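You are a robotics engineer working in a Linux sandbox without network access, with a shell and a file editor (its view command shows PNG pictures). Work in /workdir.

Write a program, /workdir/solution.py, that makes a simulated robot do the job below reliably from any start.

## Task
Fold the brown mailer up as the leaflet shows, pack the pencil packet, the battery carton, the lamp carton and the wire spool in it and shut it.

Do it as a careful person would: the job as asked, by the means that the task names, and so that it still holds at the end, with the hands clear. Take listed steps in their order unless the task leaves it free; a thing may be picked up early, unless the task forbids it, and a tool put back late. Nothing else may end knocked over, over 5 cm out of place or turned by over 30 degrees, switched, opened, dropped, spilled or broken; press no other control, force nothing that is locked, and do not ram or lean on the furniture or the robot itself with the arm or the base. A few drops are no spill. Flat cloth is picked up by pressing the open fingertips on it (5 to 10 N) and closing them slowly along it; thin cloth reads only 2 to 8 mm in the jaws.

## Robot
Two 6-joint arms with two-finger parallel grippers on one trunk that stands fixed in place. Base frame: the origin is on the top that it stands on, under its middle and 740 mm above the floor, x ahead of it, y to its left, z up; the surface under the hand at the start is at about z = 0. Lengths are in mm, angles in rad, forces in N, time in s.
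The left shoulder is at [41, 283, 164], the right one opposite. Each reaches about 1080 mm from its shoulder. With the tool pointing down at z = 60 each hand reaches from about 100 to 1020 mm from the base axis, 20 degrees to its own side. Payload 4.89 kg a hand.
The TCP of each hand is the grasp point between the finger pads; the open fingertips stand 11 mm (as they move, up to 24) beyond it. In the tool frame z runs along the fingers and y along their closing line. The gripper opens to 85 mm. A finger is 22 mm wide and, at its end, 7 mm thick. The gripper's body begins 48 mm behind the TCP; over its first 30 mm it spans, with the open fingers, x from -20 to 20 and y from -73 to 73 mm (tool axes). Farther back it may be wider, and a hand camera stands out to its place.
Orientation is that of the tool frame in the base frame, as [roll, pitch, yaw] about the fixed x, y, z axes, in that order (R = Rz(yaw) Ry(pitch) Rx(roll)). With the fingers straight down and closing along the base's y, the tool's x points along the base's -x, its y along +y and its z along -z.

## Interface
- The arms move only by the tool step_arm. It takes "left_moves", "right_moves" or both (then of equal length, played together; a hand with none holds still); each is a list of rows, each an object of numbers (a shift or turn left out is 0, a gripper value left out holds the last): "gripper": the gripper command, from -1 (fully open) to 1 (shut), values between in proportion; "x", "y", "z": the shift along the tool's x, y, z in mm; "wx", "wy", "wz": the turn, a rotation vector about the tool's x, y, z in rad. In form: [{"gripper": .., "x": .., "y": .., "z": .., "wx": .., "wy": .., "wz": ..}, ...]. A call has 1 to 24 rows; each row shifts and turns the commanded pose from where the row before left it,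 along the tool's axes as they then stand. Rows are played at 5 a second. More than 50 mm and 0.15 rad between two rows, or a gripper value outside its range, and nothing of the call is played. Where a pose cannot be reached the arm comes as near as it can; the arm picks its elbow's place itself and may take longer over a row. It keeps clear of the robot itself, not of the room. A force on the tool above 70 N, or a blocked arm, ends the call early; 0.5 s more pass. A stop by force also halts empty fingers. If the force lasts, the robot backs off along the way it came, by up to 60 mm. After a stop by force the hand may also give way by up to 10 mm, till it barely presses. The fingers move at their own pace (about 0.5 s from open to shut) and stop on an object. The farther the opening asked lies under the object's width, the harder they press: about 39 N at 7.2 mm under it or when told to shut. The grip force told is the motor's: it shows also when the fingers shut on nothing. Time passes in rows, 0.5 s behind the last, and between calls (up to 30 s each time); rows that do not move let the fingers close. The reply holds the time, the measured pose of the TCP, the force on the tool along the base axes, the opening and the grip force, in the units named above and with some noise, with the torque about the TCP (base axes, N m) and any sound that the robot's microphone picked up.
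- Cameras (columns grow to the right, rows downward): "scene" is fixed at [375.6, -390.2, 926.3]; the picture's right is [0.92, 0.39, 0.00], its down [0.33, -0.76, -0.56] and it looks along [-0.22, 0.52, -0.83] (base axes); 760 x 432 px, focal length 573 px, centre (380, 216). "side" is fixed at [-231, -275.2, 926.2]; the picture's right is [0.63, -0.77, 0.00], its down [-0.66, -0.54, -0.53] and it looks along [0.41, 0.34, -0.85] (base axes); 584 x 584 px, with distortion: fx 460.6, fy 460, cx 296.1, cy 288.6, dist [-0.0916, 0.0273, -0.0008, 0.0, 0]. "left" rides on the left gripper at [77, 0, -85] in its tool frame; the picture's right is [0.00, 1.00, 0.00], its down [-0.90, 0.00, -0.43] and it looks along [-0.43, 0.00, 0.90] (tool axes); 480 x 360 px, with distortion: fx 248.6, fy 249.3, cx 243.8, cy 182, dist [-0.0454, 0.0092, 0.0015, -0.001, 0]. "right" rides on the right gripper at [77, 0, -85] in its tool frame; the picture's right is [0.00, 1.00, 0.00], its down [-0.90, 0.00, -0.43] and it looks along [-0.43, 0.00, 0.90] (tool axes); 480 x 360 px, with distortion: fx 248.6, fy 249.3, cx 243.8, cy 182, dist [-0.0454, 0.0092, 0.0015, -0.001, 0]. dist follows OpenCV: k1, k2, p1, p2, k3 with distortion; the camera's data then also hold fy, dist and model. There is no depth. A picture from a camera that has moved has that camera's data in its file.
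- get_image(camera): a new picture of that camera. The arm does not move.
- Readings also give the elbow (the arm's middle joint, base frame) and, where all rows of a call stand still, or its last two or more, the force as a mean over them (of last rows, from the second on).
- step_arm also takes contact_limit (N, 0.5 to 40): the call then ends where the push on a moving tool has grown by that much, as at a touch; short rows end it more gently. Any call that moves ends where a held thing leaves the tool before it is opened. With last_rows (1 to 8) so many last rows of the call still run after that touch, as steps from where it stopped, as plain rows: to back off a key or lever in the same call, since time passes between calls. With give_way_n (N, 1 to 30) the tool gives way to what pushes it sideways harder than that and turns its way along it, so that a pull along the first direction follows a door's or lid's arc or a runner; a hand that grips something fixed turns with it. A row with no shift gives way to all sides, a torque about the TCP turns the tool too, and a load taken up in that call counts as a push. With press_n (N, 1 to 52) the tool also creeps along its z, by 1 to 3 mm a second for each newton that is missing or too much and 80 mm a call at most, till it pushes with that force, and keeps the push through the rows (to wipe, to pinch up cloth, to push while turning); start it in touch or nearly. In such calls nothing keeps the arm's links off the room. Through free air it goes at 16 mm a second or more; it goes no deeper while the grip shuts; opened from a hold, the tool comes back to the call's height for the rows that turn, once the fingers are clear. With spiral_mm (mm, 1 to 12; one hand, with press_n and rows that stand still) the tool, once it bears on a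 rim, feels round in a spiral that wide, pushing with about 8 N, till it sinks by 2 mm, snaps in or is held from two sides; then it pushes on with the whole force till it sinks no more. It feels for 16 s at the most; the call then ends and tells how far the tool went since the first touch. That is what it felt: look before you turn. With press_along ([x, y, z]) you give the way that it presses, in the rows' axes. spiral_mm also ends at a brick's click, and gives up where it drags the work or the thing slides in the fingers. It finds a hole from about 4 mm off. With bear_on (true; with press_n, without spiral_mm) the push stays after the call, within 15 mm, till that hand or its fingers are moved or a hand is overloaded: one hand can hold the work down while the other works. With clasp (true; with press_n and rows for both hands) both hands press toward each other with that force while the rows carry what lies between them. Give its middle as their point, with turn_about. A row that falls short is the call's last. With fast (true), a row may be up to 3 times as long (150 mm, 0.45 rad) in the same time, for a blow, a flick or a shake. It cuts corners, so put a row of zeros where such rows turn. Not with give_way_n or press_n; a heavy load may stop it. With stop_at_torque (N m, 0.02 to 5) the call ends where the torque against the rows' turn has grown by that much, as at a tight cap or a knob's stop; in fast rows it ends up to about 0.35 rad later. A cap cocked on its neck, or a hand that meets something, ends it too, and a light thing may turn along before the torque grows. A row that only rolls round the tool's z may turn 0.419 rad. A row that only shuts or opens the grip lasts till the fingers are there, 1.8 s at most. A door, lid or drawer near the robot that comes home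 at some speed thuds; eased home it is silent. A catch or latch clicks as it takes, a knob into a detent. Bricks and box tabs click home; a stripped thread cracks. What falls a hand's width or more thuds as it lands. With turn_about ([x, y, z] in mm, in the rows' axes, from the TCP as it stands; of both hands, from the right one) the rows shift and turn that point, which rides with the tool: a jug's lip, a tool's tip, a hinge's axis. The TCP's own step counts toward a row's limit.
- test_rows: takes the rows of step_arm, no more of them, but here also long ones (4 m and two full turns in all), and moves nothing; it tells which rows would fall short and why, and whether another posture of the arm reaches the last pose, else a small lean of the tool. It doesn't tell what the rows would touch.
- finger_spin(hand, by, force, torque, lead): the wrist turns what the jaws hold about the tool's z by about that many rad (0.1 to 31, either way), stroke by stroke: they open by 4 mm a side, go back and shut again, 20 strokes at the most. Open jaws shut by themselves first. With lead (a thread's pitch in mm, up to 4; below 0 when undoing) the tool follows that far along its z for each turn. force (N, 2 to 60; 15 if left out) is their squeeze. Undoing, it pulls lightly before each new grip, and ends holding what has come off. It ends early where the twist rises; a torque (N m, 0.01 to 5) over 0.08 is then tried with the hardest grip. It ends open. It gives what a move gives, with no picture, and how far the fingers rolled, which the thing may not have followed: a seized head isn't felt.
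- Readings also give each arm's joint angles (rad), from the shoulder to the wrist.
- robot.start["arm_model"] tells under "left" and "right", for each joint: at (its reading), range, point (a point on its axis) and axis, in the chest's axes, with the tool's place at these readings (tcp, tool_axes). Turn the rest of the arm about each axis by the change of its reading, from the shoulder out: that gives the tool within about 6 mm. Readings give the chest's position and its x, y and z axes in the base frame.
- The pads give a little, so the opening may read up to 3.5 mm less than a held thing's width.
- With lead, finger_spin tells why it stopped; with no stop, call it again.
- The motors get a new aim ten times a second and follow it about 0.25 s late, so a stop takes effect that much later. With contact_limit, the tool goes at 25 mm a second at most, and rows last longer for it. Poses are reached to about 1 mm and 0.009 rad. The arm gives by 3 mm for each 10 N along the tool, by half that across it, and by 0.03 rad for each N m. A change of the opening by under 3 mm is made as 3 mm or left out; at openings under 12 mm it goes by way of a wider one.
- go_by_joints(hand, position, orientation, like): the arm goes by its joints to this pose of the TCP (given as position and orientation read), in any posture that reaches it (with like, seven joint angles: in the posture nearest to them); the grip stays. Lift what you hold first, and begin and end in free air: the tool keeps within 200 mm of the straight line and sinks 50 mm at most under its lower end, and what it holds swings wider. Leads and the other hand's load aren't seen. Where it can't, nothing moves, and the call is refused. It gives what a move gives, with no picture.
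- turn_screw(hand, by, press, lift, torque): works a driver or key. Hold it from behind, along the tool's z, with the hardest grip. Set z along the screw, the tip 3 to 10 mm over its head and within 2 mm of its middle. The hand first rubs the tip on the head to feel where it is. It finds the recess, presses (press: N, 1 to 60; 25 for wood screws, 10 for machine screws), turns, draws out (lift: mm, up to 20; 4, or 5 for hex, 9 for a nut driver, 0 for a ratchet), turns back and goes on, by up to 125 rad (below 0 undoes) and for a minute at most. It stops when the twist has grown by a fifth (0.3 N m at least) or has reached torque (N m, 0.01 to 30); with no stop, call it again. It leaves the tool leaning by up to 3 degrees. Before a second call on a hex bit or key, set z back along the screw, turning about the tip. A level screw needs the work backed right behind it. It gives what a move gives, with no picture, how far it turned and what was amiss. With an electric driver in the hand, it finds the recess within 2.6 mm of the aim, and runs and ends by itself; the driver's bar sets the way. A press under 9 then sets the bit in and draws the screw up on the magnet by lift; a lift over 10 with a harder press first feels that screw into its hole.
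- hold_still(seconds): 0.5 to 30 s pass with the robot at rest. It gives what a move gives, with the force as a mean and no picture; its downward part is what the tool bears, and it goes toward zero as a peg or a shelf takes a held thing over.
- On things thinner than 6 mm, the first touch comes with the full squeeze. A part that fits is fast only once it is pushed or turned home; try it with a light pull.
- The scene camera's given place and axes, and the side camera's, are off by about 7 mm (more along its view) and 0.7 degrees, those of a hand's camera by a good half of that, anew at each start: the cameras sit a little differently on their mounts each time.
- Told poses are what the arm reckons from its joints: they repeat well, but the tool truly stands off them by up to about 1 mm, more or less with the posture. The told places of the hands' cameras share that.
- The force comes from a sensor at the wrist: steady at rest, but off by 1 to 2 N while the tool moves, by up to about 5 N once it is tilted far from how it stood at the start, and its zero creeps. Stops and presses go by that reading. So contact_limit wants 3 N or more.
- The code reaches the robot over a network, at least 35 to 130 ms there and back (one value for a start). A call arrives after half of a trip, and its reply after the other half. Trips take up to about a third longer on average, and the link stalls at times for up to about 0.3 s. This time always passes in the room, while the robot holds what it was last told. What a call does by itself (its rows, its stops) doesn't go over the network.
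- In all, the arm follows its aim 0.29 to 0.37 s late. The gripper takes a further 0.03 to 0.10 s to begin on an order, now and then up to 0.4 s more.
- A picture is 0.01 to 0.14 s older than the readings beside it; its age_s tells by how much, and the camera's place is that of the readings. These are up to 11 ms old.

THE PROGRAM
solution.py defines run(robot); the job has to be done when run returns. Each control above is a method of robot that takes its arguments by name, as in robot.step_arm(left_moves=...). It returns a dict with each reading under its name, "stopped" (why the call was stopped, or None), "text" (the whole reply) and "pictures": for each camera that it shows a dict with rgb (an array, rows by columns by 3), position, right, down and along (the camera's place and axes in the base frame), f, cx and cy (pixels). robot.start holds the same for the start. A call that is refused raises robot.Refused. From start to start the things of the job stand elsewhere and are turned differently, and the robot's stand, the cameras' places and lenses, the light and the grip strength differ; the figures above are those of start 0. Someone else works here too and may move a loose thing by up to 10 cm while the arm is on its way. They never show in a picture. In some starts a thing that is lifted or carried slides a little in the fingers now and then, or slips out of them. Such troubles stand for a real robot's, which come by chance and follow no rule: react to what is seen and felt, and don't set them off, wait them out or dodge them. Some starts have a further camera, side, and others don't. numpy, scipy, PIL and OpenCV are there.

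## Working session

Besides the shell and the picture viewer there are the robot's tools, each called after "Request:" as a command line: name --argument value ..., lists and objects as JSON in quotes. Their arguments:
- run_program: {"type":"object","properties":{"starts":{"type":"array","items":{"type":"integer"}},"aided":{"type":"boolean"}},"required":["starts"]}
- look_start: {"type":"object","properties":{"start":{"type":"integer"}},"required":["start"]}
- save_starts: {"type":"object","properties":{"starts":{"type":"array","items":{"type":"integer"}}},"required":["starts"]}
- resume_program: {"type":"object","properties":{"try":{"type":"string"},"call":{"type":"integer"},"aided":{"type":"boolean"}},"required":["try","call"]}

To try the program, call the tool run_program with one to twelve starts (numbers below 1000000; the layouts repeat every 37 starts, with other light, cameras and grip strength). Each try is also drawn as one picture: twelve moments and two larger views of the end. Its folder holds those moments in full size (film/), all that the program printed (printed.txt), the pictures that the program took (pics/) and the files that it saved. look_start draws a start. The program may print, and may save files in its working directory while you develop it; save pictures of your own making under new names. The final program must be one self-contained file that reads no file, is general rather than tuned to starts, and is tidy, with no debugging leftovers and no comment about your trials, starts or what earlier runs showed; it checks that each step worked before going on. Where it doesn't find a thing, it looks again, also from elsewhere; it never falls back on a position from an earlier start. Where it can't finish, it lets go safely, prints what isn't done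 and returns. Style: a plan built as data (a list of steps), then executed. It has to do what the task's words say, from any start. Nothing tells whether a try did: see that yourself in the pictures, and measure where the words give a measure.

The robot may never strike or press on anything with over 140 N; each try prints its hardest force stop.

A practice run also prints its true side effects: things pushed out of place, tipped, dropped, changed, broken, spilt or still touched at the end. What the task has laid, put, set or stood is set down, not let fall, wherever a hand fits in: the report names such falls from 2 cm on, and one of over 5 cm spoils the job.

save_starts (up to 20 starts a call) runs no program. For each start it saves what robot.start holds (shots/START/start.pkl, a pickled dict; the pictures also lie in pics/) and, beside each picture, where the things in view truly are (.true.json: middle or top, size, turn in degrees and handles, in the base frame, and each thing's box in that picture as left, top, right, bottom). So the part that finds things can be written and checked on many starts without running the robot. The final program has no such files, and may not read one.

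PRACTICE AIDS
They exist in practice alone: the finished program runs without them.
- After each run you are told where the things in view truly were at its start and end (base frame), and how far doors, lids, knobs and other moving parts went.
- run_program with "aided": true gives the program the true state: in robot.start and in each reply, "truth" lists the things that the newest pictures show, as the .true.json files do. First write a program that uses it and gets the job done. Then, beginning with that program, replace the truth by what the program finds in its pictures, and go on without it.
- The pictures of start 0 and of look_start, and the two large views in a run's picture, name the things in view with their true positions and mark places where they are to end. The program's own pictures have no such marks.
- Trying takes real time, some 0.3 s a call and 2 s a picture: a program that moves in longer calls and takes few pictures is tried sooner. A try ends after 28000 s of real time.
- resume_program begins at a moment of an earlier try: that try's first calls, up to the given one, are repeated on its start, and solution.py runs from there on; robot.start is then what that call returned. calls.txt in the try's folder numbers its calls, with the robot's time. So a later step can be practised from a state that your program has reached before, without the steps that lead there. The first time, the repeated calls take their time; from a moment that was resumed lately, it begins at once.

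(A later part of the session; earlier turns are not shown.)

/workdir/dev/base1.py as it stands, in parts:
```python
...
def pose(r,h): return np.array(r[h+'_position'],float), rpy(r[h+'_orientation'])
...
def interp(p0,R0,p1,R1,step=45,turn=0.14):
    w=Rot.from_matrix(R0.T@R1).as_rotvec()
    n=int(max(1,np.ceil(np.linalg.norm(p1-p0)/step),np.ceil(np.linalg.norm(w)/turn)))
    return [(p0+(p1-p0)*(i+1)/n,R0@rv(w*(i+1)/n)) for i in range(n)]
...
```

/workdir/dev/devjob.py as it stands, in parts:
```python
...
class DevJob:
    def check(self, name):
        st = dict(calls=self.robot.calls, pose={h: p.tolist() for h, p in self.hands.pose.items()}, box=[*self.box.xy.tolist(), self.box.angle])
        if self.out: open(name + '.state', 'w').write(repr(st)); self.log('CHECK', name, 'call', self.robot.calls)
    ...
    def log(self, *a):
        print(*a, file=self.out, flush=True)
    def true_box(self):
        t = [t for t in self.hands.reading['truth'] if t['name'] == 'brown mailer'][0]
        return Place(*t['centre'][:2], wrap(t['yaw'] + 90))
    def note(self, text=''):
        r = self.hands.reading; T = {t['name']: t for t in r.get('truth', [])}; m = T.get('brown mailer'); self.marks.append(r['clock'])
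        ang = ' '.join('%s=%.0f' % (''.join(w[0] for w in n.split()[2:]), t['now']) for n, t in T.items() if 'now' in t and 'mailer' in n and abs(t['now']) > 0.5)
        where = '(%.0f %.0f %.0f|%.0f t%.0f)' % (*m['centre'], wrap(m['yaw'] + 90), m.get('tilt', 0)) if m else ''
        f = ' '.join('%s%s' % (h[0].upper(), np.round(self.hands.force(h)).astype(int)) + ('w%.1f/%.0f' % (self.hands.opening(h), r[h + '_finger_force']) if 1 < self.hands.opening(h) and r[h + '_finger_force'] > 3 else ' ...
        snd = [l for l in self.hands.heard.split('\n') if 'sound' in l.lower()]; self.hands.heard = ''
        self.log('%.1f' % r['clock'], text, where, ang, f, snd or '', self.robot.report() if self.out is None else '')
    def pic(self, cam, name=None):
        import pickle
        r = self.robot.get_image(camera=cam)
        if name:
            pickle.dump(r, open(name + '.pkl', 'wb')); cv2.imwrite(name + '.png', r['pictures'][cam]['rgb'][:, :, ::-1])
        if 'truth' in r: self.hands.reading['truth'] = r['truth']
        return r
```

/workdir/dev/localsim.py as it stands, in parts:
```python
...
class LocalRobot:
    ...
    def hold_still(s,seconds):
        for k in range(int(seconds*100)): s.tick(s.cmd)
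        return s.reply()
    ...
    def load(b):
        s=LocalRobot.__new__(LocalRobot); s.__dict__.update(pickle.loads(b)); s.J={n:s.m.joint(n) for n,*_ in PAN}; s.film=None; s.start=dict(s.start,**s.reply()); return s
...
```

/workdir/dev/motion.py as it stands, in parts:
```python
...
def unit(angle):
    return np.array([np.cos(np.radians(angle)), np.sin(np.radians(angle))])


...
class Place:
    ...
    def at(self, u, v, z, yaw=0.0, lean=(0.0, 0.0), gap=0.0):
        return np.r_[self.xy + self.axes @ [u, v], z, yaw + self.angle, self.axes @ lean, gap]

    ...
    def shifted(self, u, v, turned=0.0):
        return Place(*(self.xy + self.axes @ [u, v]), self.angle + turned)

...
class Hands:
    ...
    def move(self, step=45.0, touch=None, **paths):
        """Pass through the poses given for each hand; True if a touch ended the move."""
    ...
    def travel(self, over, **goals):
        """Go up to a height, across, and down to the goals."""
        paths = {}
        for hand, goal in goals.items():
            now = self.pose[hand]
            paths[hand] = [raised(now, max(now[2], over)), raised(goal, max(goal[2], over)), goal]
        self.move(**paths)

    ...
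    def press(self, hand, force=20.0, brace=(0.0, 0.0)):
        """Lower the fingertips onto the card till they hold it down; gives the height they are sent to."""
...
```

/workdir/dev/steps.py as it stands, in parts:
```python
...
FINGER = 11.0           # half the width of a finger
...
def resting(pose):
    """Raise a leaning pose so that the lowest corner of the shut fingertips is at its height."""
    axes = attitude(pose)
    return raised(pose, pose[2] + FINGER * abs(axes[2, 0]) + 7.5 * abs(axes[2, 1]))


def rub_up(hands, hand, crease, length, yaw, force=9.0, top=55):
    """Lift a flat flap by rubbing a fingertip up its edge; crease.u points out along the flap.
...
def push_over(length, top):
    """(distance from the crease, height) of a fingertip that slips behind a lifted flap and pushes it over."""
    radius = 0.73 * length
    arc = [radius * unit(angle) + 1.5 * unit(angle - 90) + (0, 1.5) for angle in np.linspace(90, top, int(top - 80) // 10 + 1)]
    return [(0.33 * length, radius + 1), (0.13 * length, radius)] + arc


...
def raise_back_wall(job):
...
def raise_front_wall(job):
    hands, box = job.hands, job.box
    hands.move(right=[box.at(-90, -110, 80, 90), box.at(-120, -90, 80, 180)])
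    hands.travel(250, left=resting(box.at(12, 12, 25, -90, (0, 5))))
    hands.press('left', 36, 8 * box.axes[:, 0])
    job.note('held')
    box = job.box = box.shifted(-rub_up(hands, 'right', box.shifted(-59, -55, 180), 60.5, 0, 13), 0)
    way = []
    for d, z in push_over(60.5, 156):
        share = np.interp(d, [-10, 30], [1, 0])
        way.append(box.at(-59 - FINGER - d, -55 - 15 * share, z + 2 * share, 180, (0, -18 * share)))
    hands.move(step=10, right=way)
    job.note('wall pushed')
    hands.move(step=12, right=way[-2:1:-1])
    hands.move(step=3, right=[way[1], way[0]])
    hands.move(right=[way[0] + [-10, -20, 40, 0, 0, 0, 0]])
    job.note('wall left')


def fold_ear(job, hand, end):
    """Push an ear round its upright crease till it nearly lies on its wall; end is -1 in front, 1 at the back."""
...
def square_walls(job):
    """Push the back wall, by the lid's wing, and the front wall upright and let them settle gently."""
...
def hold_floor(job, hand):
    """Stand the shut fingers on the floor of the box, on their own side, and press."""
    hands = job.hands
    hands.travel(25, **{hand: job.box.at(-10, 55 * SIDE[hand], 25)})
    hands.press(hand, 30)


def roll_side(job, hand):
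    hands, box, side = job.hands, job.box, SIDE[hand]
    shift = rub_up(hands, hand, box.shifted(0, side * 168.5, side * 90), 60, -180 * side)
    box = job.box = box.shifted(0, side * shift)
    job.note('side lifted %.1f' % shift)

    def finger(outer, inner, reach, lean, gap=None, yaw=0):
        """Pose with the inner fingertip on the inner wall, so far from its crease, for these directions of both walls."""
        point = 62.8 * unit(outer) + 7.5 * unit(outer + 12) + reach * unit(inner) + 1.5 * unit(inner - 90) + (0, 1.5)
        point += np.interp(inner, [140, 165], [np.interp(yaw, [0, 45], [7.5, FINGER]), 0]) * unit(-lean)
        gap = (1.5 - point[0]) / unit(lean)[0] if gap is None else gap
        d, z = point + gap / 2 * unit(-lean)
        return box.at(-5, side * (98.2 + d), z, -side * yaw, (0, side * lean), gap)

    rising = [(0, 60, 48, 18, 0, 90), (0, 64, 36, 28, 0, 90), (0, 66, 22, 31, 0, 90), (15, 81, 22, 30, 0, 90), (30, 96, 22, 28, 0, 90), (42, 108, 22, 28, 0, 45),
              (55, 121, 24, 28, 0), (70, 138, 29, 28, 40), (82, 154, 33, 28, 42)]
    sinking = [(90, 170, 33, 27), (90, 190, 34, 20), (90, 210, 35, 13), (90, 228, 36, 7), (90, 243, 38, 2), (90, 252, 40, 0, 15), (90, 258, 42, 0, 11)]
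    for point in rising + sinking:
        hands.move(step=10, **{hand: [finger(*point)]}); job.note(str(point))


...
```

View /workdir/tmp/a.png

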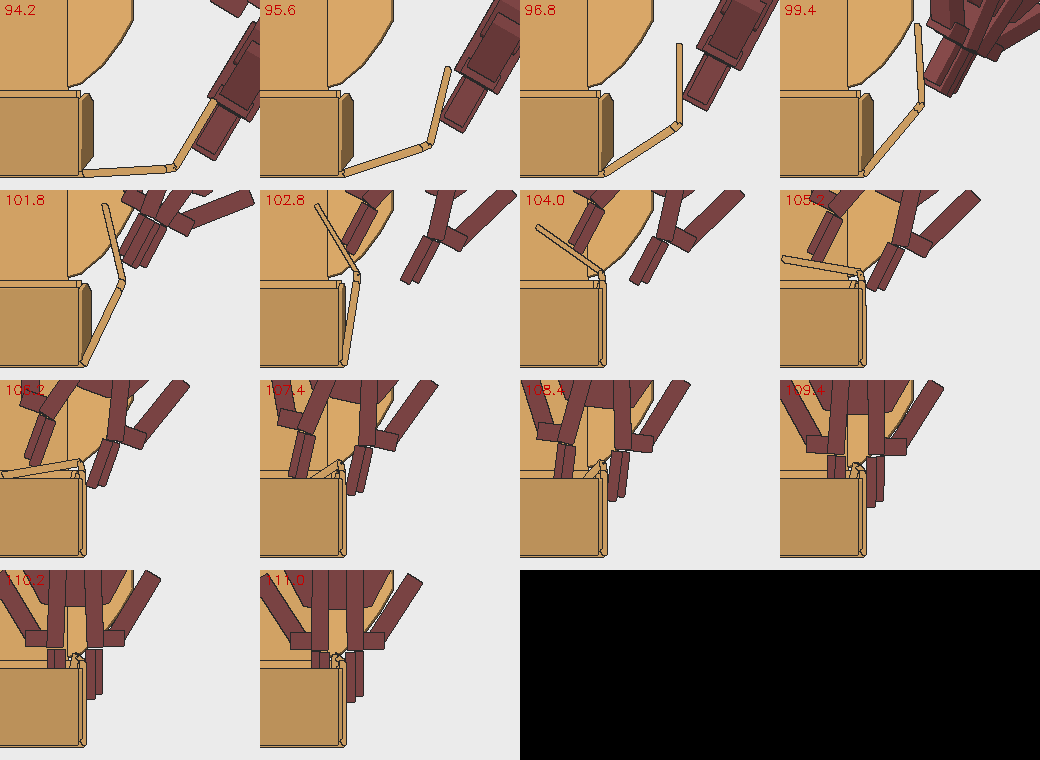

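```bash
cd /workdir/dev; sed -i 's/(0, 66, 22, 31, 0, 90), (15, 81, 22, 30, 0, 90), (30, 96, 22, 28, 0, 90), (42, 108, 22, 28, 0, 45)/(0, 68, 26, 28, 0, 90), (15, 83, 25, 28, 0, 90), (30, 98, 24, 28, 0, 90), (42, 110, 24, 28, 0, 45)/; s/job.box.at(-10, 55 \* SIDE/job.box.at(-18, 55 * SIDE/' steps.py; ./mk 022 lid <<'E'
job.pic('side'); job.note('start')
raise_back_wall(job); job.pic('side'); job.box=job.true_box(); job.check('back')
raise_front_wall(job); job.check('front')
hold_floor(job,'left')
fold_ear(job,'right',-1); fold_ear(job,'right',1); job.check('ears')
square_walls(job); job.check('square')
roll_side(job,'right'); job.check('rolled')
job.pic('right','a'); job.pic('left','b')
E
```

```text
(no output)
```

Request:
resume_program --try "022_start2" --call 38 --aided true

```text
start 2: the program ran to its end; ended at 142 s after 36 calls; force stops 0; side effects: kit box is still touched; picture: runs/040_start2/film.png
truly, at the start (base frame, mm): brown mailer middle [158.0, 210.0, 2.0], turned -99.0 degrees; pencil packet middle [211.0, -168.0, 13.0], turned -87.0 degrees; brown mailer inside top [162.0, 209.0, 3.0], turned -99.0 degrees; battery carton middle [149.0, -156.0, 14.0], turned -95.0 degrees; lamp carton middle [86.0, -178.0, 13.0], turned -84.0 degrees; wire spool middle [21.0, -159.0, 14.0], turned -90.0 degrees; mailer leaflet middle [551.0, 135.0, 133.0], turned -109.0 degrees; brown mailer tuck flap middle [420.0, 169.0, 2.0], turned to -0.0 degrees (shut 90.0, open 0.0); brown mailer lid middle [335.0, 182.0, 2.0], turned to -0.0 degrees (shut 90.0, open 0.0); brown mailer left lid wing middle [353.0, 291.0, 2.0], turned to 0.0 degrees (shut 90.0, open 0.0); brown mailer right lid wing middle [319.0, 73.0, 2.0], turned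 to 0.0 degrees (shut 90.0, open 0.0); calculator middle [620.0, -475.0, 10.0], turned -102.0 degrees; brown mailer back wall middle [248.0, 196.0, 2.0], turned to -0.0 degrees (shut 90.0, open 0.0); brown mailer left back ear middle [265.0, 316.0, 2.0], turned to 0.0 degrees (shut 90.0, open 0.0); brown mailer right back ear middle [227.0, 76.0, 2.0], turned to 0.0 degrees (shut 90.0, open 0.0); orange t-shirt middle [359.0, -441.0, 39.0], its own corners (two of the hem, then the upper outer ends) [[419.0, -417.0, 5.0], [368.0, -464.0, 5.0], [251.0, -430.0, 5.0], [334.0, -402.0, 5.0]], the middle of its top edge [343.0, -419.0, 80.0], 17% lying open
truly, at the end (base frame, mm): brown mailer middle [261.0, 193.0, 2.0], turned -102.0 degrees; pencil packet middle [211.0, -168.0, 13.0], turned -87.0 degrees; brown mailer inside top [265.0, 193.0, 3.0], turned -102.0 degrees; battery carton middle [149.0, -156.0, 14.0], turned -95.0 degrees; lamp carton middle [86.0, -178.0, 13.0], turned -84.0 degrees; wire spool middle [21.0, -159.0, 14.0], turned -90.0 degrees; brown mailer front wall middle [197.0, 207.0, 32.0], turned to 77.1 degrees (shut 90.0, open 0.0); brown mailer left front ear middle [219.0, 326.0, 30.0], turned to -6.0 degrees (shut 90.0, open 0.0); brown mailer left outer wall middle [288.0, 321.0, 2.0], turned to 0.1 degrees (shut 90.0, open 0.0); brown mailer right front ear middle [169.0, 89.0, 30.0], turned to -6.0 degrees (shut 90.0, open 0.0); brown mailer back wall middle [326.0, 180.0, 32.0], turned to 76.2 degrees (shut 90.0, open 0.0); brown mailer left back ear middle [355.0, 297.0, 30.0], turned to -9.2 degrees (shut 90.0, open 0.0); brown mailer left wall top middle [295.0, 355.0, 2.0], turned to -0.0 degrees (shut 90.0, open 0.0); brown mailer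 left inner wall middle [302.0, 388.0, 2.0], turned to 0.0 degrees (shut 90.0, open 0.0); brown mailer lid middle [348.0, 175.0, 118.0], turned to -0.8 degrees (shut 90.0, open 0.0); brown mailer left lid wing middle [371.0, 283.0, 119.0], turned to 0.4 degrees (shut 90.0, open 0.0)
truly, parts that move: brown mailer tuck flap turns from 90 (shut) to 0 (open) degrees: -0 at the start, -2.9 to 11.9 on the way, 11.9 at the end; brown mailer lid turns from 90 (shut) to 0 (open) degrees: -0 at the start, -48.6 to 88.8 on the way, -0.8 at the end; brown mailer left lid wing turns from 90 (shut) to 0 (open) degrees: 0 at the start, 0 to 0.4 on the way, 0.4 at the end; brown mailer right lid wing turns from 90 (shut) to 0 (open) degrees: 0 at the start, 0 to 0.4 on the way, 0.4 at the end; brown mailer back wall turns from 90 (shut) to 0 (open) degrees: -0 at the start, -0 to 147.1 on the way, 76.2 at the end; brown mailer left back ear turns from 90 (shut) to 0 (open) degrees: 0 at the start, -9.2 to 0.2 on the way, -9.2 at the end; brown mailer right back ear turns from 90 (shut) to 0 (open) degrees: 0 at the start, -19.8 to 0.3 on the way, -9.2 at the end; brown mailer right outer wall turns from 90 (shut) to 0 (open) degrees: 0.2 at the start, 0 to 0.2 on the way, 0 at the end
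```

```bash
cd /workdir; dev/L
```

```text
76.9 start (115 200 2|-12 t0) tf=1 bw=1 l=89 L[0 0 3]w2.7/40 R[ 1 -1  0]  
83.0 at wall place (255 196 2|-12 t0) tf=3 l=87 bw=1 L[-1  1  1]w3.3/40 R[ 1  0 16]  
88.0 over (254 196 2|-12 t0) tf=-3 bw=123 l=-40 L[2 1 5]w3.3/40 R[-1 -1 17]  
92.9 pressed (249 197 2|-12 t0) l=-49 rbe=-20 bw=147 L[-7  4 45]w2.7/40 R[1 0 0]  
96.9 back (259 195 2|-12 t0) l=1 rbe=-9 bw=90 L[-1  1  0]w2.7/40 R[1 0 0]  
98.5 let go (259 194 2|-12 t0) tf=12 rbe=-9 bw=78 L[ 0  1 -1] R[1 0 0]  
CHECK back call 49
111.5 held (259 194 2|-12 t0) bw=78 lbe=-9 rbe=-9 L[ 8 -1 36] R[0 0 0]  
121.4 bite 5.0 shift 2.4 (259 194 2|-12 t0) bw=78 lbe=-9 rbe=-9 L[ 7 -1 36] R[-14   3   1]  
123.2 rubbed (259 194 2|-12 t0) bw=78 fw=21 lbe=-9 rbe=-9 L[ 8 -1 36] R[-14   3   0]  
125.2 rubbed (259 194 2|-11 t0) bw=78 fw=51 lbe=-9 rbe=-9 L[ 8 -1 36] R[-14  -1  10]  
128.4 wall pushed (259 194 2|-11 t0) fw=143 rfe=-16 bw=77 rbe=-9 lfe=-16 lbe=-9 L[ 9 -1 35] R[-8 -2 16]  
134.1 wall left (259 194 2|-11 t0) fw=136 bw=77 rfe=-7 lfe=-7 lbe=-9 rbe=-9 L[ 9  0 36] R[ 0  0 -1]  
CHECK front call 70
TROUBLE the left hand fell short of its pose []
141.9 trouble (261 193 2|-12 t0) fw=77 lfe=-6 rfe=-6 bw=76 lbe=-9 l=-1 L[-5  2 13] R[ 0  0 -1]  
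```

```bash
cd /workdir/dev; ./mk 040 back <<'E'
job.pic('side'); job.box=box=job.true_box()
hands.move(right=[box.at(-90, -110, 80, 90), box.at(-120, -90, 80, 180)])
hands.travel(250, left=resting(box.at(12, 12, 25, -90, (0, 5))))
hands.press('left', 36, 8 * box.axes[:, 0])
box = job.box = box.shifted(-rub_up(hands, 'right', box.shifted(-59, -55, 180), 60.5, 0, 13), 0)
def P(d,z):
    share = np.interp(d, [-10, 30], [1, 0])
    return box.at(-59 - FINGER - d, -55 - 15 * share, z + 2 * share, 180, (0, -18 * share))
def A(a): return P(*(44*unit(a)+1.5*unit(a-90)+(0,1.5)))
hands.move(step=10,right=[P(20,45),P(8,44),A(90)])
def cycle(top,hold=0,slow=2):
    hands.move(step=10,right=[A(a) for a in np.linspace(95,top,6)]); job.note('top %d'%top)
    if hold: hands.reading=job.robot.hold_still(seconds=hold)
    hands.move(step=10,right=[A(a) for a in np.linspace(top,90,6)])
    hands.move(step=slow,right=[P(8,44),P(22,45)]); job.note('   rest')
cycle(135); cycle(135); cycle(135,30); cycle(142); cycle(146); cycle(146,30); cycle(149); cycle(149); cycle(95,0,0.7); cycle(95,0,20); cycle(152); cycle(154)
E
```

```text
(no output)
```

Request:
resume_program --try "040_start2" --call 49 --aided true

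```text
start 2: the program ran to its end; ended at 283 s after 56 calls; force stops 0; side effects: kit box is still touched; kit box front is still touched; picture: runs/041_start2/film.png
truly, at the start (base frame, mm): brown mailer middle [158.0, 210.0, 2.0], turned -99.0 degrees; pencil packet middle [211.0, -168.0, 13.0], turned -87.0 degrees; brown mailer inside top [162.0, 209.0, 3.0], turned -99.0 degrees; battery carton middle [149.0, -156.0, 14.0], turned -95.0 degrees; lamp carton middle [86.0, -178.0, 13.0], turned -84.0 degrees; wire spool middle [21.0, -159.0, 14.0], turned -90.0 degrees; mailer leaflet middle [551.0, 135.0, 133.0], turned -109.0 degrees; brown mailer tuck flap middle [420.0, 169.0, 2.0], turned to -0.0 degrees (shut 90.0, open 0.0); brown mailer lid middle [335.0, 182.0, 2.0], turned to -0.0 degrees (shut 90.0, open 0.0); brown mailer left lid wing middle [353.0, 291.0, 2.0], turned to 0.0 degrees (shut 90.0, open 0.0); brown mailer right lid wing middle [319.0, 73.0, 2.0], turned to 0.0 degrees (shut 90.0, open 0.0); calculator middle [620.0, -475.0, 10.0], turned -102.0 degrees; brown mailer back wall middle [248.0, 196.0, 2.0], turned to -0.0 degrees (shut 90.0, open 0.0); brown mailer left back ear middle [265.0, 316.0, 2.0], turned to 0.0 degrees (shut 90.0, open 0.0); brown mailer right back ear middle [227.0, 76.0, 2.0], turned to 0.0 degrees (shut 90.0, open 0.0); orange t-shirt middle [359.0, -441.0, 39.0], its own corners (two of the hem, then the upper outer ends) [[419.0, -417.0, 5.0], [368.0, -464.0, 5.0], [251.0, -430.0, 5.0], [334.0, -402.0, 5.0]], the middle of its top edge [343.0, -419.0, 80.0], 17% lying open
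truly, at the end (base frame, mm): brown mailer middle [258.0, 194.0, 2.0], turned -101.0 degrees; pencil packet middle [211.0, -168.0, 13.0], turned -87.0 degrees; brown mailer inside top [262.0, 194.0, 3.0], turned -101.0 degrees; battery carton middle [149.0, -156.0, 14.0], turned -95.0 degrees; lamp carton middle [86.0, -178.0, 13.0], turned -84.0 degrees; wire spool middle [21.0, -159.0, 14.0], turned -90.0 degrees; brown mailer front wall middle [222.0, 201.0, 23.0], turned to 136.2 degrees (shut 90.0, open 0.0); brown mailer back wall middle [323.0, 182.0, 32.0], turned to 77.4 degrees (shut 90.0, open 0.0); brown mailer right front ear middle [196.0, 83.0, 25.0], turned to -8.3 degrees (shut 90.0, open 0.0); brown mailer lid middle [342.0, 178.0, 119.0], turned to -0.4 degrees (shut 90.0, open 0.0); brown mailer left front ear middle [242.0, 321.0, 25.0], turned to -8.3 degrees (shut 90.0, open 0.0); brown mailer left outer wall middle [283.0, 322.0, 2.0], turned to 0.1 degrees (shut 90.0, open 0.0); brown mailer left back ear middle [349.0, 300.0, 30.0], turned to -9.0 degrees (shut 90.0, open 0.0); brown mailer right outer wall middle [234.0, 67.0, 2.0], turned to 0.0 degrees (shut 90.0, open 0.0); brown mailer right back ear middle [304.0, 63.0, 30.0], turned to -9.0 degrees (shut 90.0, open 0.0); brown mailer left lid wing middle [363.0, 286.0, 120.0], turned to 0.3 degrees (shut 90.0, open 0.0)
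truly, parts that move: brown mailer tuck flap turns from 90 (shut) to 0 (open) degrees: -0 at the start, -2.9 to 11.9 on the way, 11.9 at the end; brown mailer lid turns from 90 (shut) to 0 (open) degrees: -0 at the start, -48.6 to 88.8 on the way, -0.4 at the end; brown mailer left lid wing turns from 90 (shut) to 0 (open) degrees: 0 at the start, 0 to 0.4 on the way, 0.3 at the end; brown mailer right lid wing turns from 90 (shut) to 0 (open) degrees: 0 at the start, 0 to 0.4 on the way, 0.4 at the end; brown mailer back wall turns from 90 (shut) to 0 (open) degrees: -0 at the start, -0 to 147.1 on the way, 77.4 at the end; brown mailer left back ear turns from 90 (shut) to 0 (open) degrees: 0 at the start, -9.2 to 0.2 on the way, -9 at the end; brown mailer right back ear turns from 90 (shut) to 0 (open) degrees: 0 at the start, -19.8 to 0.3 on the way, -9 at the end; brown mailer right outer wall turns from 90 (shut) to 0 (open) degrees: 0.2 at the start, 0 to 0.2 on the way, 0 at the end
```

```bash
cd /workdir; dev/L | sed 's/(.*t0)//; s/[lr]be=[-0-9]* //g'
```

```text
119.8 bite 4.1 shift 2.5  bw=78 L[ 8 -1 37] R[-11   4   0]  
121.6 rubbed  bw=78 fw=21 L[ 8 -2 36] R[-13   3   0]  
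123.6 rubbed  bw=78 fw=54 L[ 9 -2 36] R[-7  2  3]  
127.4 top 135  fw=126 bw=78 L[ 9 -2 36] R[-8  0  7]  
132.5    rest  fw=126 bw=78 L[ 8 -1 37] R[0 0 0]  
134.9 top 135  fw=127 bw=78 L[ 8 -1 36] R[-9 -1  8]  
140.1    rest  fw=127 bw=78 L[ 8 -1 37] R[1 0 0]  
142.5 top 135  fw=127 bw=78 L[ 8 -1 36] R[-8 -1  7]  
178.3    rest  fw=127 bw=78 L[ 7 -1 37] R[ 1 -1  0]  
180.7 top 142  fw=132 bw=78 L[ 8 -1 36] R[-11  -2   8]  
185.8    rest  fw=132 bw=78 L[ 6  0 37] R[ 1 -1  0]  
188.2 top 146  fw=139 rfe=-6 bw=77 lfe=-6 L[ 3  0 38] R[-8 -1  5]  
193.4    rest  fw=136 bw=77 rfe=-4 lfe=-4 L[ 4  0 38] R[ 0 -1  0]  
195.8 top 146  fw=139 rfe=-8 bw=77 lfe=-8 L[ 4  0 38] R[-5 -1  6]  
231.7    rest  fw=136 bw=77 rfe=-4 lfe=-4 L[ 4  0 38] R[1 0 0]  
234.1 top 149  fw=141 rfe=-12 bw=77 lfe=-12 L[ 3  0 39] R[-7  0  8]  
241.2    rest  fw=136 bw=77 rfe=-4 lfe=-4 L[ 3  0 39] R[1 0 0]  
243.6 top 149  fw=142 rfe=-13 bw=77 lfe=-13 L[ 3  0 39] R[-7 -2  9]  
248.8    rest  fw=136 bw=77 rfe=-5 lfe=-5 L[ 3  0 39] R[0 0 0]  
251.2 top 95  fw=136 bw=77 rfe=-5 lfe=-5 L[ 3  0 39] R[0 0 0]  
261.3    rest  fw=136 bw=77 rfe=-5 lfe=-5 L[ 3  0 39] R[ 1  0 -1]  
263.7 top 95  fw=136 bw=77 rfe=-5 lfe=-5 L[ 3  0 39] R[ 1 -1  0]  
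266.9    rest  fw=136 bw=77 rfe=-5 lfe=-5 L[ 3  0 39] R[1 0 0]  
269.3 top 152  fw=143 rfe=-16 bw=77 lfe=-16 L[ 2  0 39] R[-9  0 10]  
274.7    rest  fw=136 bw=77 rfe=-7 lfe=-7 L[ 3  0 39] R[1 0 0]  
277.1 top 154  fw=145 rfe=-20 bw=77 lfe=-20 L[ 2  0 39] R[-10   0  12]  
282.5    rest  fw=136 bw=77 rfe=-8 lfe=-8 L[ 3  0 38] R[ 1 -1 -1]  
```

```bash
cd /workdir/dev
python3 - <<'E'
s=open('steps.py').read()
s=s.replace("left=resting(box.at(12, 12, 25, -90, (0, 5))))","left=box.at(17, 14, 25))").replace("push_over(60.5, 156)","push_over(60.5, 166)")
open('steps.py','w').write(s)
E
./mk 040 back <<'E'
job.pic('side'); job.box=job.true_box()
raise_front_wall(job); job.check('front')
hold_floor(job,'left')
fold_ear(job,'right',-1); fold_ear(job,'right',1); job.check('ears')
square_walls(job); job.check('square')
roll_side(job,'right'); job.check('rolled')
job.pic('right','a'); job.pic('left','b')
E
```

```text
(no output)
```

Request:
resume_program --try "040_start2" --call 49 --aided true

```text
start 2: the program ran to its end; ended at 141 s after 24 calls; force stops 0; side effects: kit box is still touched; picture: runs/042_start2/film.png
truly, at the start (base frame, mm): brown mailer middle [158.0, 210.0, 2.0], turned -99.0 degrees; pencil packet middle [211.0, -168.0, 13.0], turned -87.0 degrees; brown mailer inside top [162.0, 209.0, 3.0], turned -99.0 degrees; battery carton middle [149.0, -156.0, 14.0], turned -95.0 degrees; lamp carton middle [86.0, -178.0, 13.0], turned -84.0 degrees; wire spool middle [21.0, -159.0, 14.0], turned -90.0 degrees; mailer leaflet middle [551.0, 135.0, 133.0], turned -109.0 degrees; brown mailer tuck flap middle [420.0, 169.0, 2.0], turned to -0.0 degrees (shut 90.0, open 0.0); brown mailer lid middle [335.0, 182.0,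 2.0], turned to -0.0 degrees (shut 90.0, open 0.0); brown mailer left lid wing middle [353.0, 291.0, 2.0], turned to 0.0 degrees (shut 90.0, open 0.0); brown mailer right lid wing middle [319.0, 73.0, 2.0], turned to 0.0 degrees (shut 90.0, open 0.0); calculator middle [620.0, -475.0, 10.0], turned -102.0 degrees; brown mailer back wall middle [248.0, 196.0, 2.0], turned to -0.0 degrees (shut 90.0, open 0.0); brown mailer left back ear middle [265.0, 316.0, 2.0], turned to 0.0 degrees (shut 90.0, open 0.0); brown mailer right back ear middle [227.0, 76.0, 2.0], turned to 0.0 degrees (shut 90.0, open 0.0); orange t-shirt middle [359.0, -441.0, 39.0], its own corners (two of the hem, then the upper outer ends) [[419.0, -417.0, 5.0], [368.0, -464.0, 5.0], [251.0, -430.0, 5.0], [334.0, -402.0, 5.0]], the middle of its top edge [343.0, -419.0, 80.0], 17% lying open
truly, at the end (base frame, mm): brown mailer middle [257.0, 195.0, 2.0], turned -102.0 degrees; pencil packet middle [211.0, -168.0, 13.0], turned -87.0 degrees; brown mailer inside top [261.0, 194.0, 3.0], turned -102.0 degrees; battery carton middle [149.0, -156.0, 14.0], turned -95.0 degrees; lamp carton middle [86.0, -178.0, 13.0], turned -84.0 degrees; wire spool middle [21.0, -159.0, 14.0], turned -90.0 degrees; brown mailer front wall middle [192.0, 208.0, 32.0], turned to 75.7 degrees (shut 90.0, open 0.0); brown mailer left outer wall middle [283.0, 322.0, 2.0], turned to 0.0 degrees (shut 90.0, open 0.0); brown mailer left front ear middle [210.0, 327.0, 29.0], turned to -15.7 degrees (shut 90.0, open 0.0); brown mailer right front ear middle [161.0, 92.0, 29.0], turned to -15.7 degrees (shut 90.0, open 0.0); brown mailer back wall middle [322.0, 181.0, 32.0], turned to 76.8 degrees (shut 90.0, open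 0.0); brown mailer left back ear middle [350.0, 299.0, 30.0], turned to -9.2 degrees (shut 90.0, open 0.0); brown mailer left wall top middle [290.0, 356.0, 2.0], turned to 0.0 degrees (shut 90.0, open 0.0); brown mailer left inner wall middle [297.0, 390.0, 2.0], turned to 0.0 degrees (shut 90.0, open 0.0); brown mailer lid middle [343.0, 177.0, 119.0], turned to -0.6 degrees (shut 90.0, open 0.0); brown mailer left lid wing middle [365.0, 285.0, 119.0], turned to 0.4 degrees (shut 90.0, open 0.0)
truly, parts that move: brown mailer tuck flap turns from 90 (shut) to 0 (open) degrees: -0 at the start, -0 to 11.9 on the way, 11.9 at the end; brown mailer lid turns from 90 (shut) to 0 (open) degrees: -0 at the start, -0.6 to -0 on the way, -0.6 at the end; brown mailer left lid wing turns from 90 (shut) to 0 (open) degrees: 0 at the start, 0 to 0.4 on the way, 0.4 at the end; brown mailer right lid wing turns from 90 (shut) to 0 (open) degrees: 0 at the start, 0 to 0.4 on the way, 0.4 at the end; brown mailer back wall turns from 90 (shut) to 0 (open) degrees: -0 at the start, -0 to 77.7 on the way, 76.8 at the end; brown mailer left back ear turns from 90 (shut) to 0 (open) degrees: 0 at the start, -9.2 to 0 on the way, -9.2 at the end; brown mailer right back ear turns from 90 (shut) to 0 (open) degrees: 0 at the start, -9.2 to 0 on the way, -9.2 at the end; brown mailer right outer wall turns from 90 (shut) to 0 (open) degrees: 0 at the start, 0 to 0.1 on the way, 0.1 at the end
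```

```bash
cd /workdir; dev/L | sed 's/ t0)/)/; s/l[bf]e=[-0-9]* //g'
```

```text
114.0 held (259 194 2|-12) bw=78 rbe=-9 L[ 6  0 36] R[ 0 -1  0]  
122.9 bite 4.3 shift 2.8 (259 194 2|-12) bw=78 rbe=-9 L[ 6  0 36] R[-12   4   3]  
124.7 rubbed (259 194 2|-12) bw=78 fw=21 rbe=-9 L[ 6  0 36] R[-13   2   0]  
126.7 rubbed (259 194 2|-12) bw=78 fw=54 rbe=-9 L[ 6  0 36] R[-6  2  2]  
130.1 wall pushed (259 194 2|-12) rfe=-28 bw=78 fw=148 rbe=-9 L[ 6  0 36] R[-12  -3  24]  
136.2 wall left (259 194 2|-12) bw=78 fw=76 rfe=-16 rbe=-9 L[ 6  0 36] R[0 0 0]  
CHECK front call 70
TROUBLE the left hand fell short of its pose []
140.6 trouble (257 195 2|-12) fw=76 rfe=-16 bw=77 l=-1 L[-4  1 10] R[ 0 -1  0]  
```

```bash
cd /workdir/dev; sed -i "s/\[l for l in hands.reading\['text'\].split('\\\\\\\\n') if 'reach' in l\]/[l[:260] for l in hands.reading['text'].split('\\\\\\\\n') if not l.startswith(('left_','right_','chest','clock'))][:3]/" mk; tail -1 mk; ./mk 042 front <<'E'
job.pic('side'); job.box=job.true_box(); job.verbose=40
job.log(hands.pose['left'])
try: hold_floor(job,'left')
finally: job.log(hands.reading['text'])
E
```

```text
echo '    try:'; sed 's/^/        /'; echo '    except Trouble as e:'; echo "        job.log('TROUBLE', e, [l[:260] for l in hands.reading['text'].split('\\n') if not l.startswith(('left_','right_','chest','clock'))][:3]); job.note('trouble')"; } > ../solution.py
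```

Request:
resume_program --try "042_start2" --call 70 --aided true

```text
start 2: the program ran to its end; ended at 144 s after 7 calls; force stops 0; side effects: kit box is still touched; picture: runs/043_start2/film.png
truly, at the start (base frame, mm): brown mailer middle [158.0, 210.0, 2.0], turned -99.0 degrees; pencil packet middle [211.0, -168.0, 13.0], turned -87.0 degrees; brown mailer inside top [162.0, 209.0, 3.0], turned -99.0 degrees; battery carton middle [149.0, -156.0, 14.0], turned -95.0 degrees; lamp carton middle [86.0, -178.0, 13.0], turned -84.0 degrees; wire spool middle [21.0, -159.0, 14.0], turned -90.0 degrees; mailer leaflet middle [551.0, 135.0, 133.0], turned -109.0 degrees; brown mailer tuck flap middle [420.0, 169.0, 2.0], turned to -0.0 degrees (shut 90.0, open 0.0); brown mailer lid middle [335.0, 182.0, 2.0], turned to -0.0 degrees (shut 90.0, open 0.0); brown mailer left lid wing middle [353.0, 291.0, 2.0], turned to 0.0 degrees (shut 90.0, open 0.0); brown mailer right lid wing middle [319.0, 73.0, 2.0], turned to 0.0 degrees (shut 90.0, open 0.0); calculator middle [620.0, -475.0, 10.0], turned -102.0 degrees; brown mailer back wall middle [248.0, 196.0, 2.0], turned to -0.0 degrees (shut 90.0, open 0.0); brown mailer left back ear middle [265.0, 316.0, 2.0], turned to 0.0 degrees (shut 90.0, open 0.0); brown mailer right back ear middle [227.0, 76.0, 2.0], turned to 0.0 degrees (shut 90.0, open 0.0); orange t-shirt middle [359.0, -441.0, 39.0], its own corners (two of the hem, then the upper outer ends) [[419.0, -417.0, 5.0], [368.0, -464.0, 5.0], [251.0, -430.0, 5.0], [334.0, -402.0, 5.0]], the middle of its top edge [343.0, -419.0, 80.0], 17% lying open
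truly, at the end (base frame, mm): brown mailer middle [256.0, 195.0, 2.0], turned -102.0 degrees; pencil packet middle [211.0, -168.0, 13.0], turned -87.0 degrees; brown mailer inside top [260.0, 194.0, 3.0], turned -102.0 degrees; battery carton middle [149.0, -156.0, 14.0], turned -95.0 degrees; lamp carton middle [86.0, -178.0, 13.0], turned -84.0 degrees; wire spool middle [21.0, -159.0, 14.0], turned -90.0 degrees; brown mailer front wall middle [191.0, 208.0, 32.0], turned to 75.6 degrees (shut 90.0, open 0.0); brown mailer left outer wall middle [283.0, 322.0, 2.0], turned to 0.0 degrees (shut 90.0, open 0.0); brown mailer left front ear middle [209.0, 327.0, 29.0], turned to -15.7 degrees (shut 90.0, open 0.0); brown mailer right front ear middle [160.0, 92.0, 29.0], turned to -15.7 degrees (shut 90.0, open 0.0); brown mailer back wall middle [321.0, 181.0, 32.0], turned to 76.5 degrees (shut 90.0, open 0.0); brown mailer left back ear middle [349.0, 299.0, 30.0], turned to -9.2 degrees (shut 90.0, open 0.0); brown mailer left wall top middle [290.0, 356.0, 2.0], turned to 0.0 degrees (shut 90.0, open 0.0); brown mailer left inner wall middle [296.0, 390.0, 2.0], turned to 0.0 degrees (shut 90.0, open 0.0); brown mailer lid middle [342.0, 177.0, 119.0], turned to -0.8 degrees (shut 90.0, open 0.0); brown mailer left lid wing middle [365.0, 285.0, 119.0], turned to 0.4 degrees (shut 90.0, open 0.0)
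truly, parts that move: brown mailer tuck flap turns from 90 (shut) to 0 (open) degrees: -0 at the start, -0 to 11.9 on the way, 11.9 at the end; brown mailer lid turns from 90 (shut) to 0 (open) degrees: -0 at the start, -0.8 to -0 on the way, -0.8 at the end; brown mailer left lid wing turns from 90 (shut) to 0 (open) degrees: 0 at the start, 0 to 0.4 on the way, 0.4 at the end; brown mailer right lid wing turns from 90 (shut) to 0 (open) degrees: 0 at the start, 0 to 0.4 on the way, 0.4 at the end; brown mailer back wall turns from 90 (shut) to 0 (open) degrees: -0 at the start, -0 to 77.7 on the way, 76.5 at the end; brown mailer left back ear turns from 90 (shut) to 0 (open) degrees: 0 at the start, -9.2 to 0 on the way, -9.2 at the end; brown mailer right back ear turns from 90 (shut) to 0 (open) degrees: 0 at the start, -9.2 to 0 on the way, -9.2 at the end; brown mailer right outer wall turns from 90 (shut) to 0 (open) degrees: 0 at the start, 0 to 0.1 on the way, 0.1 at the end
```

```bash
cd /workdir; dev/L | sed 's/ t0)/)/; s/l[bf]e=[-0-9]* //g'
```

```text
[271.97038728 205.58203781  -9.35714286 -12.           0.           0.           0.        ]
138.0    l[252.8 251.5  25. ][ 0.3  0.3 -0.7] w0.0  (256 195 2|-12) fw=76 rfe=-16 bw=77 l=-1 L[0 0 0] R[0 0 0]  
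139.4    l[252.8 251.5   1. ][0.9 0.1 1.5] w0.0  (256 195 2|-12) fw=76 rfe=-16 bw=77 l=-1 L[-3  1 10] R[ 0 -1  0]  
140.7    l[252.2 251.8  -6. ][ 1.7 -0.2  8.3] w0.0  (256 195 2|-12) fw=76 rfe=-16 bw=77 l=-1 L[-7  2 24] R[0 0 0]  
141.7    l[250.4 252.5  -8.1][ 3.5 -0.9 10.4] w0.0  (256 195 2|-12) fw=76 rfe=-16 bw=76 l=-1 L[-7  3 24] R[0 0 0]  
142.7    l[248.6 253.2 -10.3][ 5.4 -1.6 12.6] w0.0  (256 195 2|-12) fw=76 rfe=-16 bw=76 l=-1 L[-7  2 24] R[0 0 0]  
143.7    l[253.9 251.6   2.3][0. 0. 0.] w0.0  (256 195 2|-12) fw=76 rfe=-16 bw=76 l=-1 L[-7  2 24] R[0 0 0]  
clock: 143.7
left_position: [253.9, 251.6, 26.2]
left_orientation: [-3.142, 0.002, 2.925]
left_force: [-7.0, 2.3, 23.6]
left_ft_torque: [-0.01, 0.13, 0.01]
left_gripper_width: 0.0
left_finger_force: 34.7
left_joint angles: [0.166, -0.325, 0.0, 2.761, 2.438, 1.571, -0.051]
left_elbow: [-75.0, 435.1, 567.2]
right_position: [146.3, 134.6, 109.2]
right_orientation: [-3.06, 0.0, -0.21]
right_force: [0.1, -0.3, -0.3]
right_ft_torque: [0.05, 0.0, -0.01]
right_gripper_width: 0.0
right_finger_force: 32.7
right_joint angles: [1.169, 0.26, 0.0, 1.944, 2.285, 1.555, -1.763]
right_elbow: [95.9, -316.9, 575.2]
left joints allow a turn about the tool's z of: [2.967, -2.967]
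chest position: [-0.0, 0.0, 164.0]
chest axes: [[1.0, 0.0, 0.0002], [0.0, 1.0, 0.0002], [-0.0002, -0.0002, 1.0]]
TROUBLE the left hand fell short of its pose ["left joints allow a turn about the tool's z of: [2.967, -2.967]"]
143.7 trouble (256 195 2|-12) fw=76 rfe=-16 bw=76 l=-1 L[-7  2 24] R[0 0 0]  
```

```bash
cd /workdir/dev; cat kin.py | head -40; python3 - <<'E'
import pickle
st=pickle.load(open('/workdir/shots/2/start.pkl','rb'))
for j in st['arm_model']['left']['joints'] if 'joints' in st['arm_model']['left'] else []: print(j['range'])
E
sed -i 's/job.box.at(-18, 55 \* SIDE/job.box.at(-5, 45 * SIDE/' steps.py
./mk 042 front <<'E'
job.pic('side'); job.box=job.true_box()
hold_floor(job,'left')
fold_ear(job,'right',-1); fold_ear(job,'right',1); job.check('ears')
square_walls(job); job.check('square')
roll_side(job,'right'); job.check('rolled')
job.pic('right','a'); job.pic('left','b')
E
```

```text
import numpy as np, pickle
from scipy.spatial.transform import Rotation as Rot
def rv(w):
    t=np.sqrt(w@w)
    if t<1e-12: return np.eye(3)
    k=w/t; K=np.array([[0,-k[2],k[1]],[k[2],0,-k[0]],[-k[1],k[0],0]])
    return np.eye(3)+np.sin(t)*K+(1-np.cos(t))*K@K
IDX=[0,1,3,4,5,6]
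class Arm:
    def __init__(s,m,chest=(0,0,164)):
        s.at=np.array(m['at'])[IDX]; s.rng=np.array(m['range'])[IDX]
        s.pt=np.array(m['point'])[IDX]+chest; s.ax=np.array(m['axis'])[IDX]; s.ax/=np.linalg.norm(s.ax,axis=1)[:,None]
        s.tcp=np.array(m['tcp'])+chest; s.R=Rot.from_matrix(np.array(m['tool_axes']).T).as_matrix()
    def fk(s,q):
        R=np.eye(3);t=np.zeros(3);P=[];A=[]
        for i in range(6):
            P.append(R@s.pt[i]+t);A.append(R@s.ax[i])
            Q=rv(s.ax[i]*(q[i]-s.at[i])); t=R@(s.pt[i]-Q@s.pt[i])+t; R=R@Q
        return R@s.tcp+t,R@s.R,np.array(P),np.array(A)
    def ik(s,p,R,q,it=60):
        q=np.array(q,float)
        for k in range(it):
            p1,R1,P,A=s.fk(q); e=np.r_[(p-p1)/300,Rot.from_matrix(R@R1.T).as_rotvec()]
            if e@e<1e-9: break
            J=np.vstack([np.cross(A,p1-P).T/300,A.T])
            d=np.linalg.solve(J.T@J+1e-4*np.eye(6),J.T@e); m=abs(d).max()
            q+=d*min(1,0.3/m)
        return q,np.sqrt(e@e)
    def margin(s,q): return np.minimum(q-s.rng[:,0],s.rng[:,1]-q)
if __name__=='__main__':
    d=pickle.load(open('/workdir/shots/0/start.pkl','rb'))
    np.set_printoptions(precision=2,suppress=True)
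    D=np.diag([-1.,1,-1])
    for h in ('left','right'):
        a=Arm(d['arm_model'][h])
        for p in [(100,200,10),(50,200,10),(0,200,10),(100,280,10),(200,200,10),(200,100,10),(300,100,10),(30,-150,10)]:
            q,e=a.ik(np.array(p,float),D,a.at)
            print(h,p,q,round(e,4),a.margin(q).min().round(2),a.fk(q)[2][2:].round(0).tolist())
```

Request:
resume_program --try "042_start2" --call 70 --aided true

```text
start 2: the program ran to its end; ended at 239 s after 52 calls; force stops 0; side effects: kit box is still touched; kit box right side is still touched; kit box right inner is still touched; picture: runs/044_start2/film.png
truly, at the start (base frame, mm): brown mailer middle [158.0, 210.0, 2.0], turned -99.0 degrees; pencil packet middle [211.0, -168.0, 13.0], turned -87.0 degrees; brown mailer inside top [162.0, 209.0, 3.0], turned -99.0 degrees; battery carton middle [149.0, -156.0, 14.0], turned -95.0 degrees; lamp carton middle [86.0, -178.0, 13.0], turned -84.0 degrees; wire spool middle [21.0, -159.0, 14.0], turned -90.0 degrees; mailer leaflet middle [551.0, 135.0, 133.0], turned -109.0 degrees; brown mailer tuck flap middle [420.0, 169.0, 2.0], turned to -0.0 degrees (shut 90.0, open 0.0); brown mailer lid middle [335.0, 182.0, 2.0], turned to -0.0 degrees (shut 90.0, open 0.0); brown mailer left lid wing middle [353.0, 291.0, 2.0], turned to 0.0 degrees (shut 90.0, open 0.0); brown mailer right lid wing middle [319.0, 73.0, 2.0], turned to 0.0 degrees (shut 90.0, open 0.0); calculator middle [620.0, -475.0, 10.0], turned -102.0 degrees; brown mailer back wall middle [248.0, 196.0, 2.0], turned to -0.0 degrees (shut 90.0, open 0.0); brown mailer left back ear middle [265.0, 316.0, 2.0], turned to 0.0 degrees (shut 90.0, open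 0.0); brown mailer right back ear middle [227.0, 76.0, 2.0], turned to 0.0 degrees (shut 90.0, open 0.0); orange t-shirt middle [359.0, -441.0, 39.0], its own corners (two of the hem, then the upper outer ends) [[419.0, -417.0, 5.0], [368.0, -464.0, 5.0], [251.0, -430.0, 5.0], [334.0, -402.0, 5.0]], the middle of its top edge [343.0, -419.0, 80.0], 17% lying open
truly, at the end (base frame, mm): brown mailer middle [263.0, 198.0, 1.0], turned -96.0 degrees; pencil packet middle [211.0, -168.0, 13.0], turned -87.0 degrees; brown mailer inside top [267.0, 197.0, 3.0], turned -96.0 degrees; battery carton middle [149.0, -156.0, 14.0], turned -95.0 degrees; lamp carton middle [86.0, -178.0, 13.0], turned -84.0 degrees; wire spool middle [21.0, -159.0, 14.0], turned -90.0 degrees; brown mailer right wall top middle [252.0, 102.0, 68.0], turned to 14.4 degrees (shut 90.0, open 0.0); brown mailer right inner wall middle [255.0, 128.0, 53.0], turned to 110.9 degrees (shut 90.0, open 0.0); brown mailer right front ear middle [208.0, 109.0, 39.0], turned to 91.8 degrees (shut 90.0, open 0.0); brown mailer right outer wall middle [252.0, 100.0, 33.0], turned to 90.7 degrees (shut 90.0, open 0.0); brown mailer right back ear middle [298.0, 99.0, 39.0], turned to 91.6 degrees (shut 90.0, open 0.0); brown mailer front wall middle [194.0, 205.0, 31.0], turned to 69.9 degrees (shut 90.0, open 0.0); brown mailer back wall middle [333.0, 190.0, 31.0], turned to 67.9 degrees (shut 90.0, open 0.0); brown mailer left outer wall middle [277.0, 327.0, 2.0], turned to 0.2 degrees (shut 90.0, open 0.0); brown mailer left front ear middle [201.0, 326.0, 28.0], turned to -14.5 degrees (shut 90.0, open 0.0); brown mailer left back ear middle [349.0, 310.0, 28.0], turned to -7.7 degrees (shut 90.0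, open 0.0)
truly, parts that move: brown mailer tuck flap turns from 90 (shut) to 0 (open) degrees: -0 at the start, -0 to 12 on the way, 12 at the end; brown mailer lid turns from 90 (shut) to 0 (open) degrees: -0 at the start, -1.8 to 0.9 on the way, -0.3 at the end; brown mailer left lid wing turns from 90 (shut) to 0 (open) degrees: 0 at the start, 0 to 0.4 on the way, 0.4 at the end; brown mailer right lid wing turns from 90 (shut) to 0 (open) degrees: 0 at the start, 0 to 53.4 on the way, 47.1 at the end; brown mailer back wall turns from 90 (shut) to 0 (open) degrees: -0 at the start, -0 to 92.7 on the way, 67.9 at the end; brown mailer left back ear turns from 90 (shut) to 0 (open) degrees: 0 at the start, -9.2 to 0 on the way, -7.7 at the end; brown mailer right back ear turns from 90 (shut) to 0 (open) degrees: 0 at the start, -9.2 to 146.5 on the way, 91.6 at the end; brown mailer front wall turns from 90 (shut) to 0 (open) degrees: 75.8 at the start, 69.6 to 84.1 on the way, 69.9 at the end
```

```bash
cd /workdir; dev/L | sed 's/ t0)/)/; s/l[bf]e=[-0-9]* //g'
```

```text
157.0 ear pushed (258 195 2|-12) rfe=166 fw=71 bw=77 rbe=-9 L[ 0  0 28] R[ 2 -2  0]  
163.9 ear left (258 195 2|-12) rfe=79 fw=71 bw=77 L[ 0  0 28] R[ 1 -1  0]  
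172.9 ear pushed (263 198 2|-6) rbe=146 rfe=86 fw=71 bw=65 rlw=18 L[ 2  6 28] R[ 0 -2  0]  
179.9 ear left (263 198 2|-6) fw=71 bw=58 rbe=58 rfe=73 rlw=18 L[ 1  5 28] R[ 1 -2  0]  
CHECK ears call 89
187.9 back square (263 198 2|-6) rlw=53 bw=93 fw=71 rbe=58 l=1 rfe=73 L[ 0  5 28] R[ 3 -2 -1]  
192.1 back left (263 198 2|-6) rlw=47 fw=71 bw=73 rbe=58 l=1 L[ 1  4 28] R[ 0 -2  0]  
198.2 front square (263 198 2|-6) rfe=73 fw=84 bw=75 rbe=58 L[ 1  4 28] R[-1  0  0]  
200.8 front left (263 198 2|-6) fw=76 rfe=73 bw=75 L[ 1  4 28] R[ 1 -1 -1]  
CHECK square call 95
211.1 bite 1.5 shift 0.4 (263 198 2|-6) fw=76 bw=75 L[ 1  4 28] R[-1 -8  2]  
212.9 rubbed (263 198 2|-6) riw=11 fw=76 bw=75 rwt=10 L[ 1  4 28] R[ -3 -11   2]  
214.9 rubbed (263 198 2|-6) riw=48 fw=76 bw=75 rwt=5 rfe=73 L[ 1  4 28] R[ -8 -11  12]  
214.9 side lifted 0.4 (263 198 2|-6) riw=48 fw=76 bw=75 rwt=5 rfe=73 L[ 1  4 28] R[ -8 -11  12]  
216.5 (0, 60, 48, 18, 0, 90) (263 198 2|-6) riw=62 fw=76 bw=75 rwt=-1 rfe=73 L[ 1  4 28] R[ -1 -22  33]  
217.7 (0, 64, 36, 28, 0, 90) (263 198 2|-6) riw=46 rwt=6 fw=76 bw=75 row=6 rfe=73 L[ 1  4 29] R[ 1 -2  0]  
218.8 (0, 68, 26, 28, 0, 90) (263 198 2|-6) riw=51 rwt=8 fw=76 bw=75 row=3 rfe=73 rbe=58 L[ 1  4 29] R[ 2 -3  0]  
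220.2 (15, 83, 25, 28, 0, 90) (263 198 2|-6) riw=50 rwt=8 fw=76 bw=75 row=16 rfe=73 rbe=58 L[ 1  4 28] R[ 0 -4 -1]  
221.6 (30, 98, 24, 28, 0, 90) (263 198 2|-6) riw=50 rwt=9 fw=76 bw=74 row=30 rfe=73 rbe=60 L[ 1  4 29] R[ 0 -4 -1]  
224.2 (42, 110, 24, 28, 0, 45) (263 198 2|-6) riw=49 rwt=9 fw=76 row=43 rfe=73 bw=70 rbe=67 L[ 2  4 29] R[ 0 -3  0]  
226.8 (55, 121, 24, 28, 0) (263 198 2|-6) riw=45 rwt=8 fw=73 rfe=76 row=56 bw=70 rbe=74 L[ 1  4 28] R[ 0 -3  0]  
227.8 (70, 138, 29, 28, 40) (263 198 2|-6) rwt=8 riw=49 rfe=83 row=72 fw=72 bw=69 rbe=82 L[ 1  4 28] R[ 0 -3  2]  
229.2 (82, 154, 33, 28, 42) (263 198 2|-6) rwt=7 riw=44 rfe=91 row=91 fw=72 bw=69 rbe=91 L[ 1  4 28] R[ 1 -3  0]  
230.4 (90, 170, 33, 27) (263 198 2|-6) rwt=11 riw=52 rfe=111 row=96 fw=72 rbe=108 bw=69 L[ 1  4 28] R[ 1 -4  2]  
231.6 (90, 190, 34, 20) (263 198 2|-6) rwt=15 riw=75 row=97 rfe=111 rbe=108 fw=71 bw=69 L[ 1  4 28] R[ 1 -2  3]  
233.4 (90, 210, 35, 13) (263 198 2|-6) rwt=13 riw=98 row=96 rfe=108 rbe=106 fw=70 bw=68 L[ 1  4 28] R[ 1 -2  8]  
234.7 (90, 228, 36, 7) (263 198 2|-6) rwt=11 riw=105 rfe=102 row=94 rbe=100 fw=70 bw=68 L[ 1  4 28] R[ 0  2 26]w29.7/5  
236.3 (90, 243, 38, 2) (263 198 2|-6) rwt=14 riw=109 rfe=94 row=92 rbe=94 fw=70 bw=68 L[ 1  4 28] R[-1  3 40]w25.2/16  
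238.0 (90, 252, 40, 0, 15) (263 198 2|-6) rwt=14 riw=111 rfe=93 row=91 rbe=93 fw=70 bw=68 L[ 1  4 28] R[ 0  1 46]w24.9/41  
239.0 (90, 258, 42, 0, 11) (263 198 1|-6) rwt=14 riw=111 rfe=92 row=91 rbe=92 fw=70 bw=68 L[ 1  3 28] R[-2  4 56]w24.9/40  
CHECK rolled call 120
```

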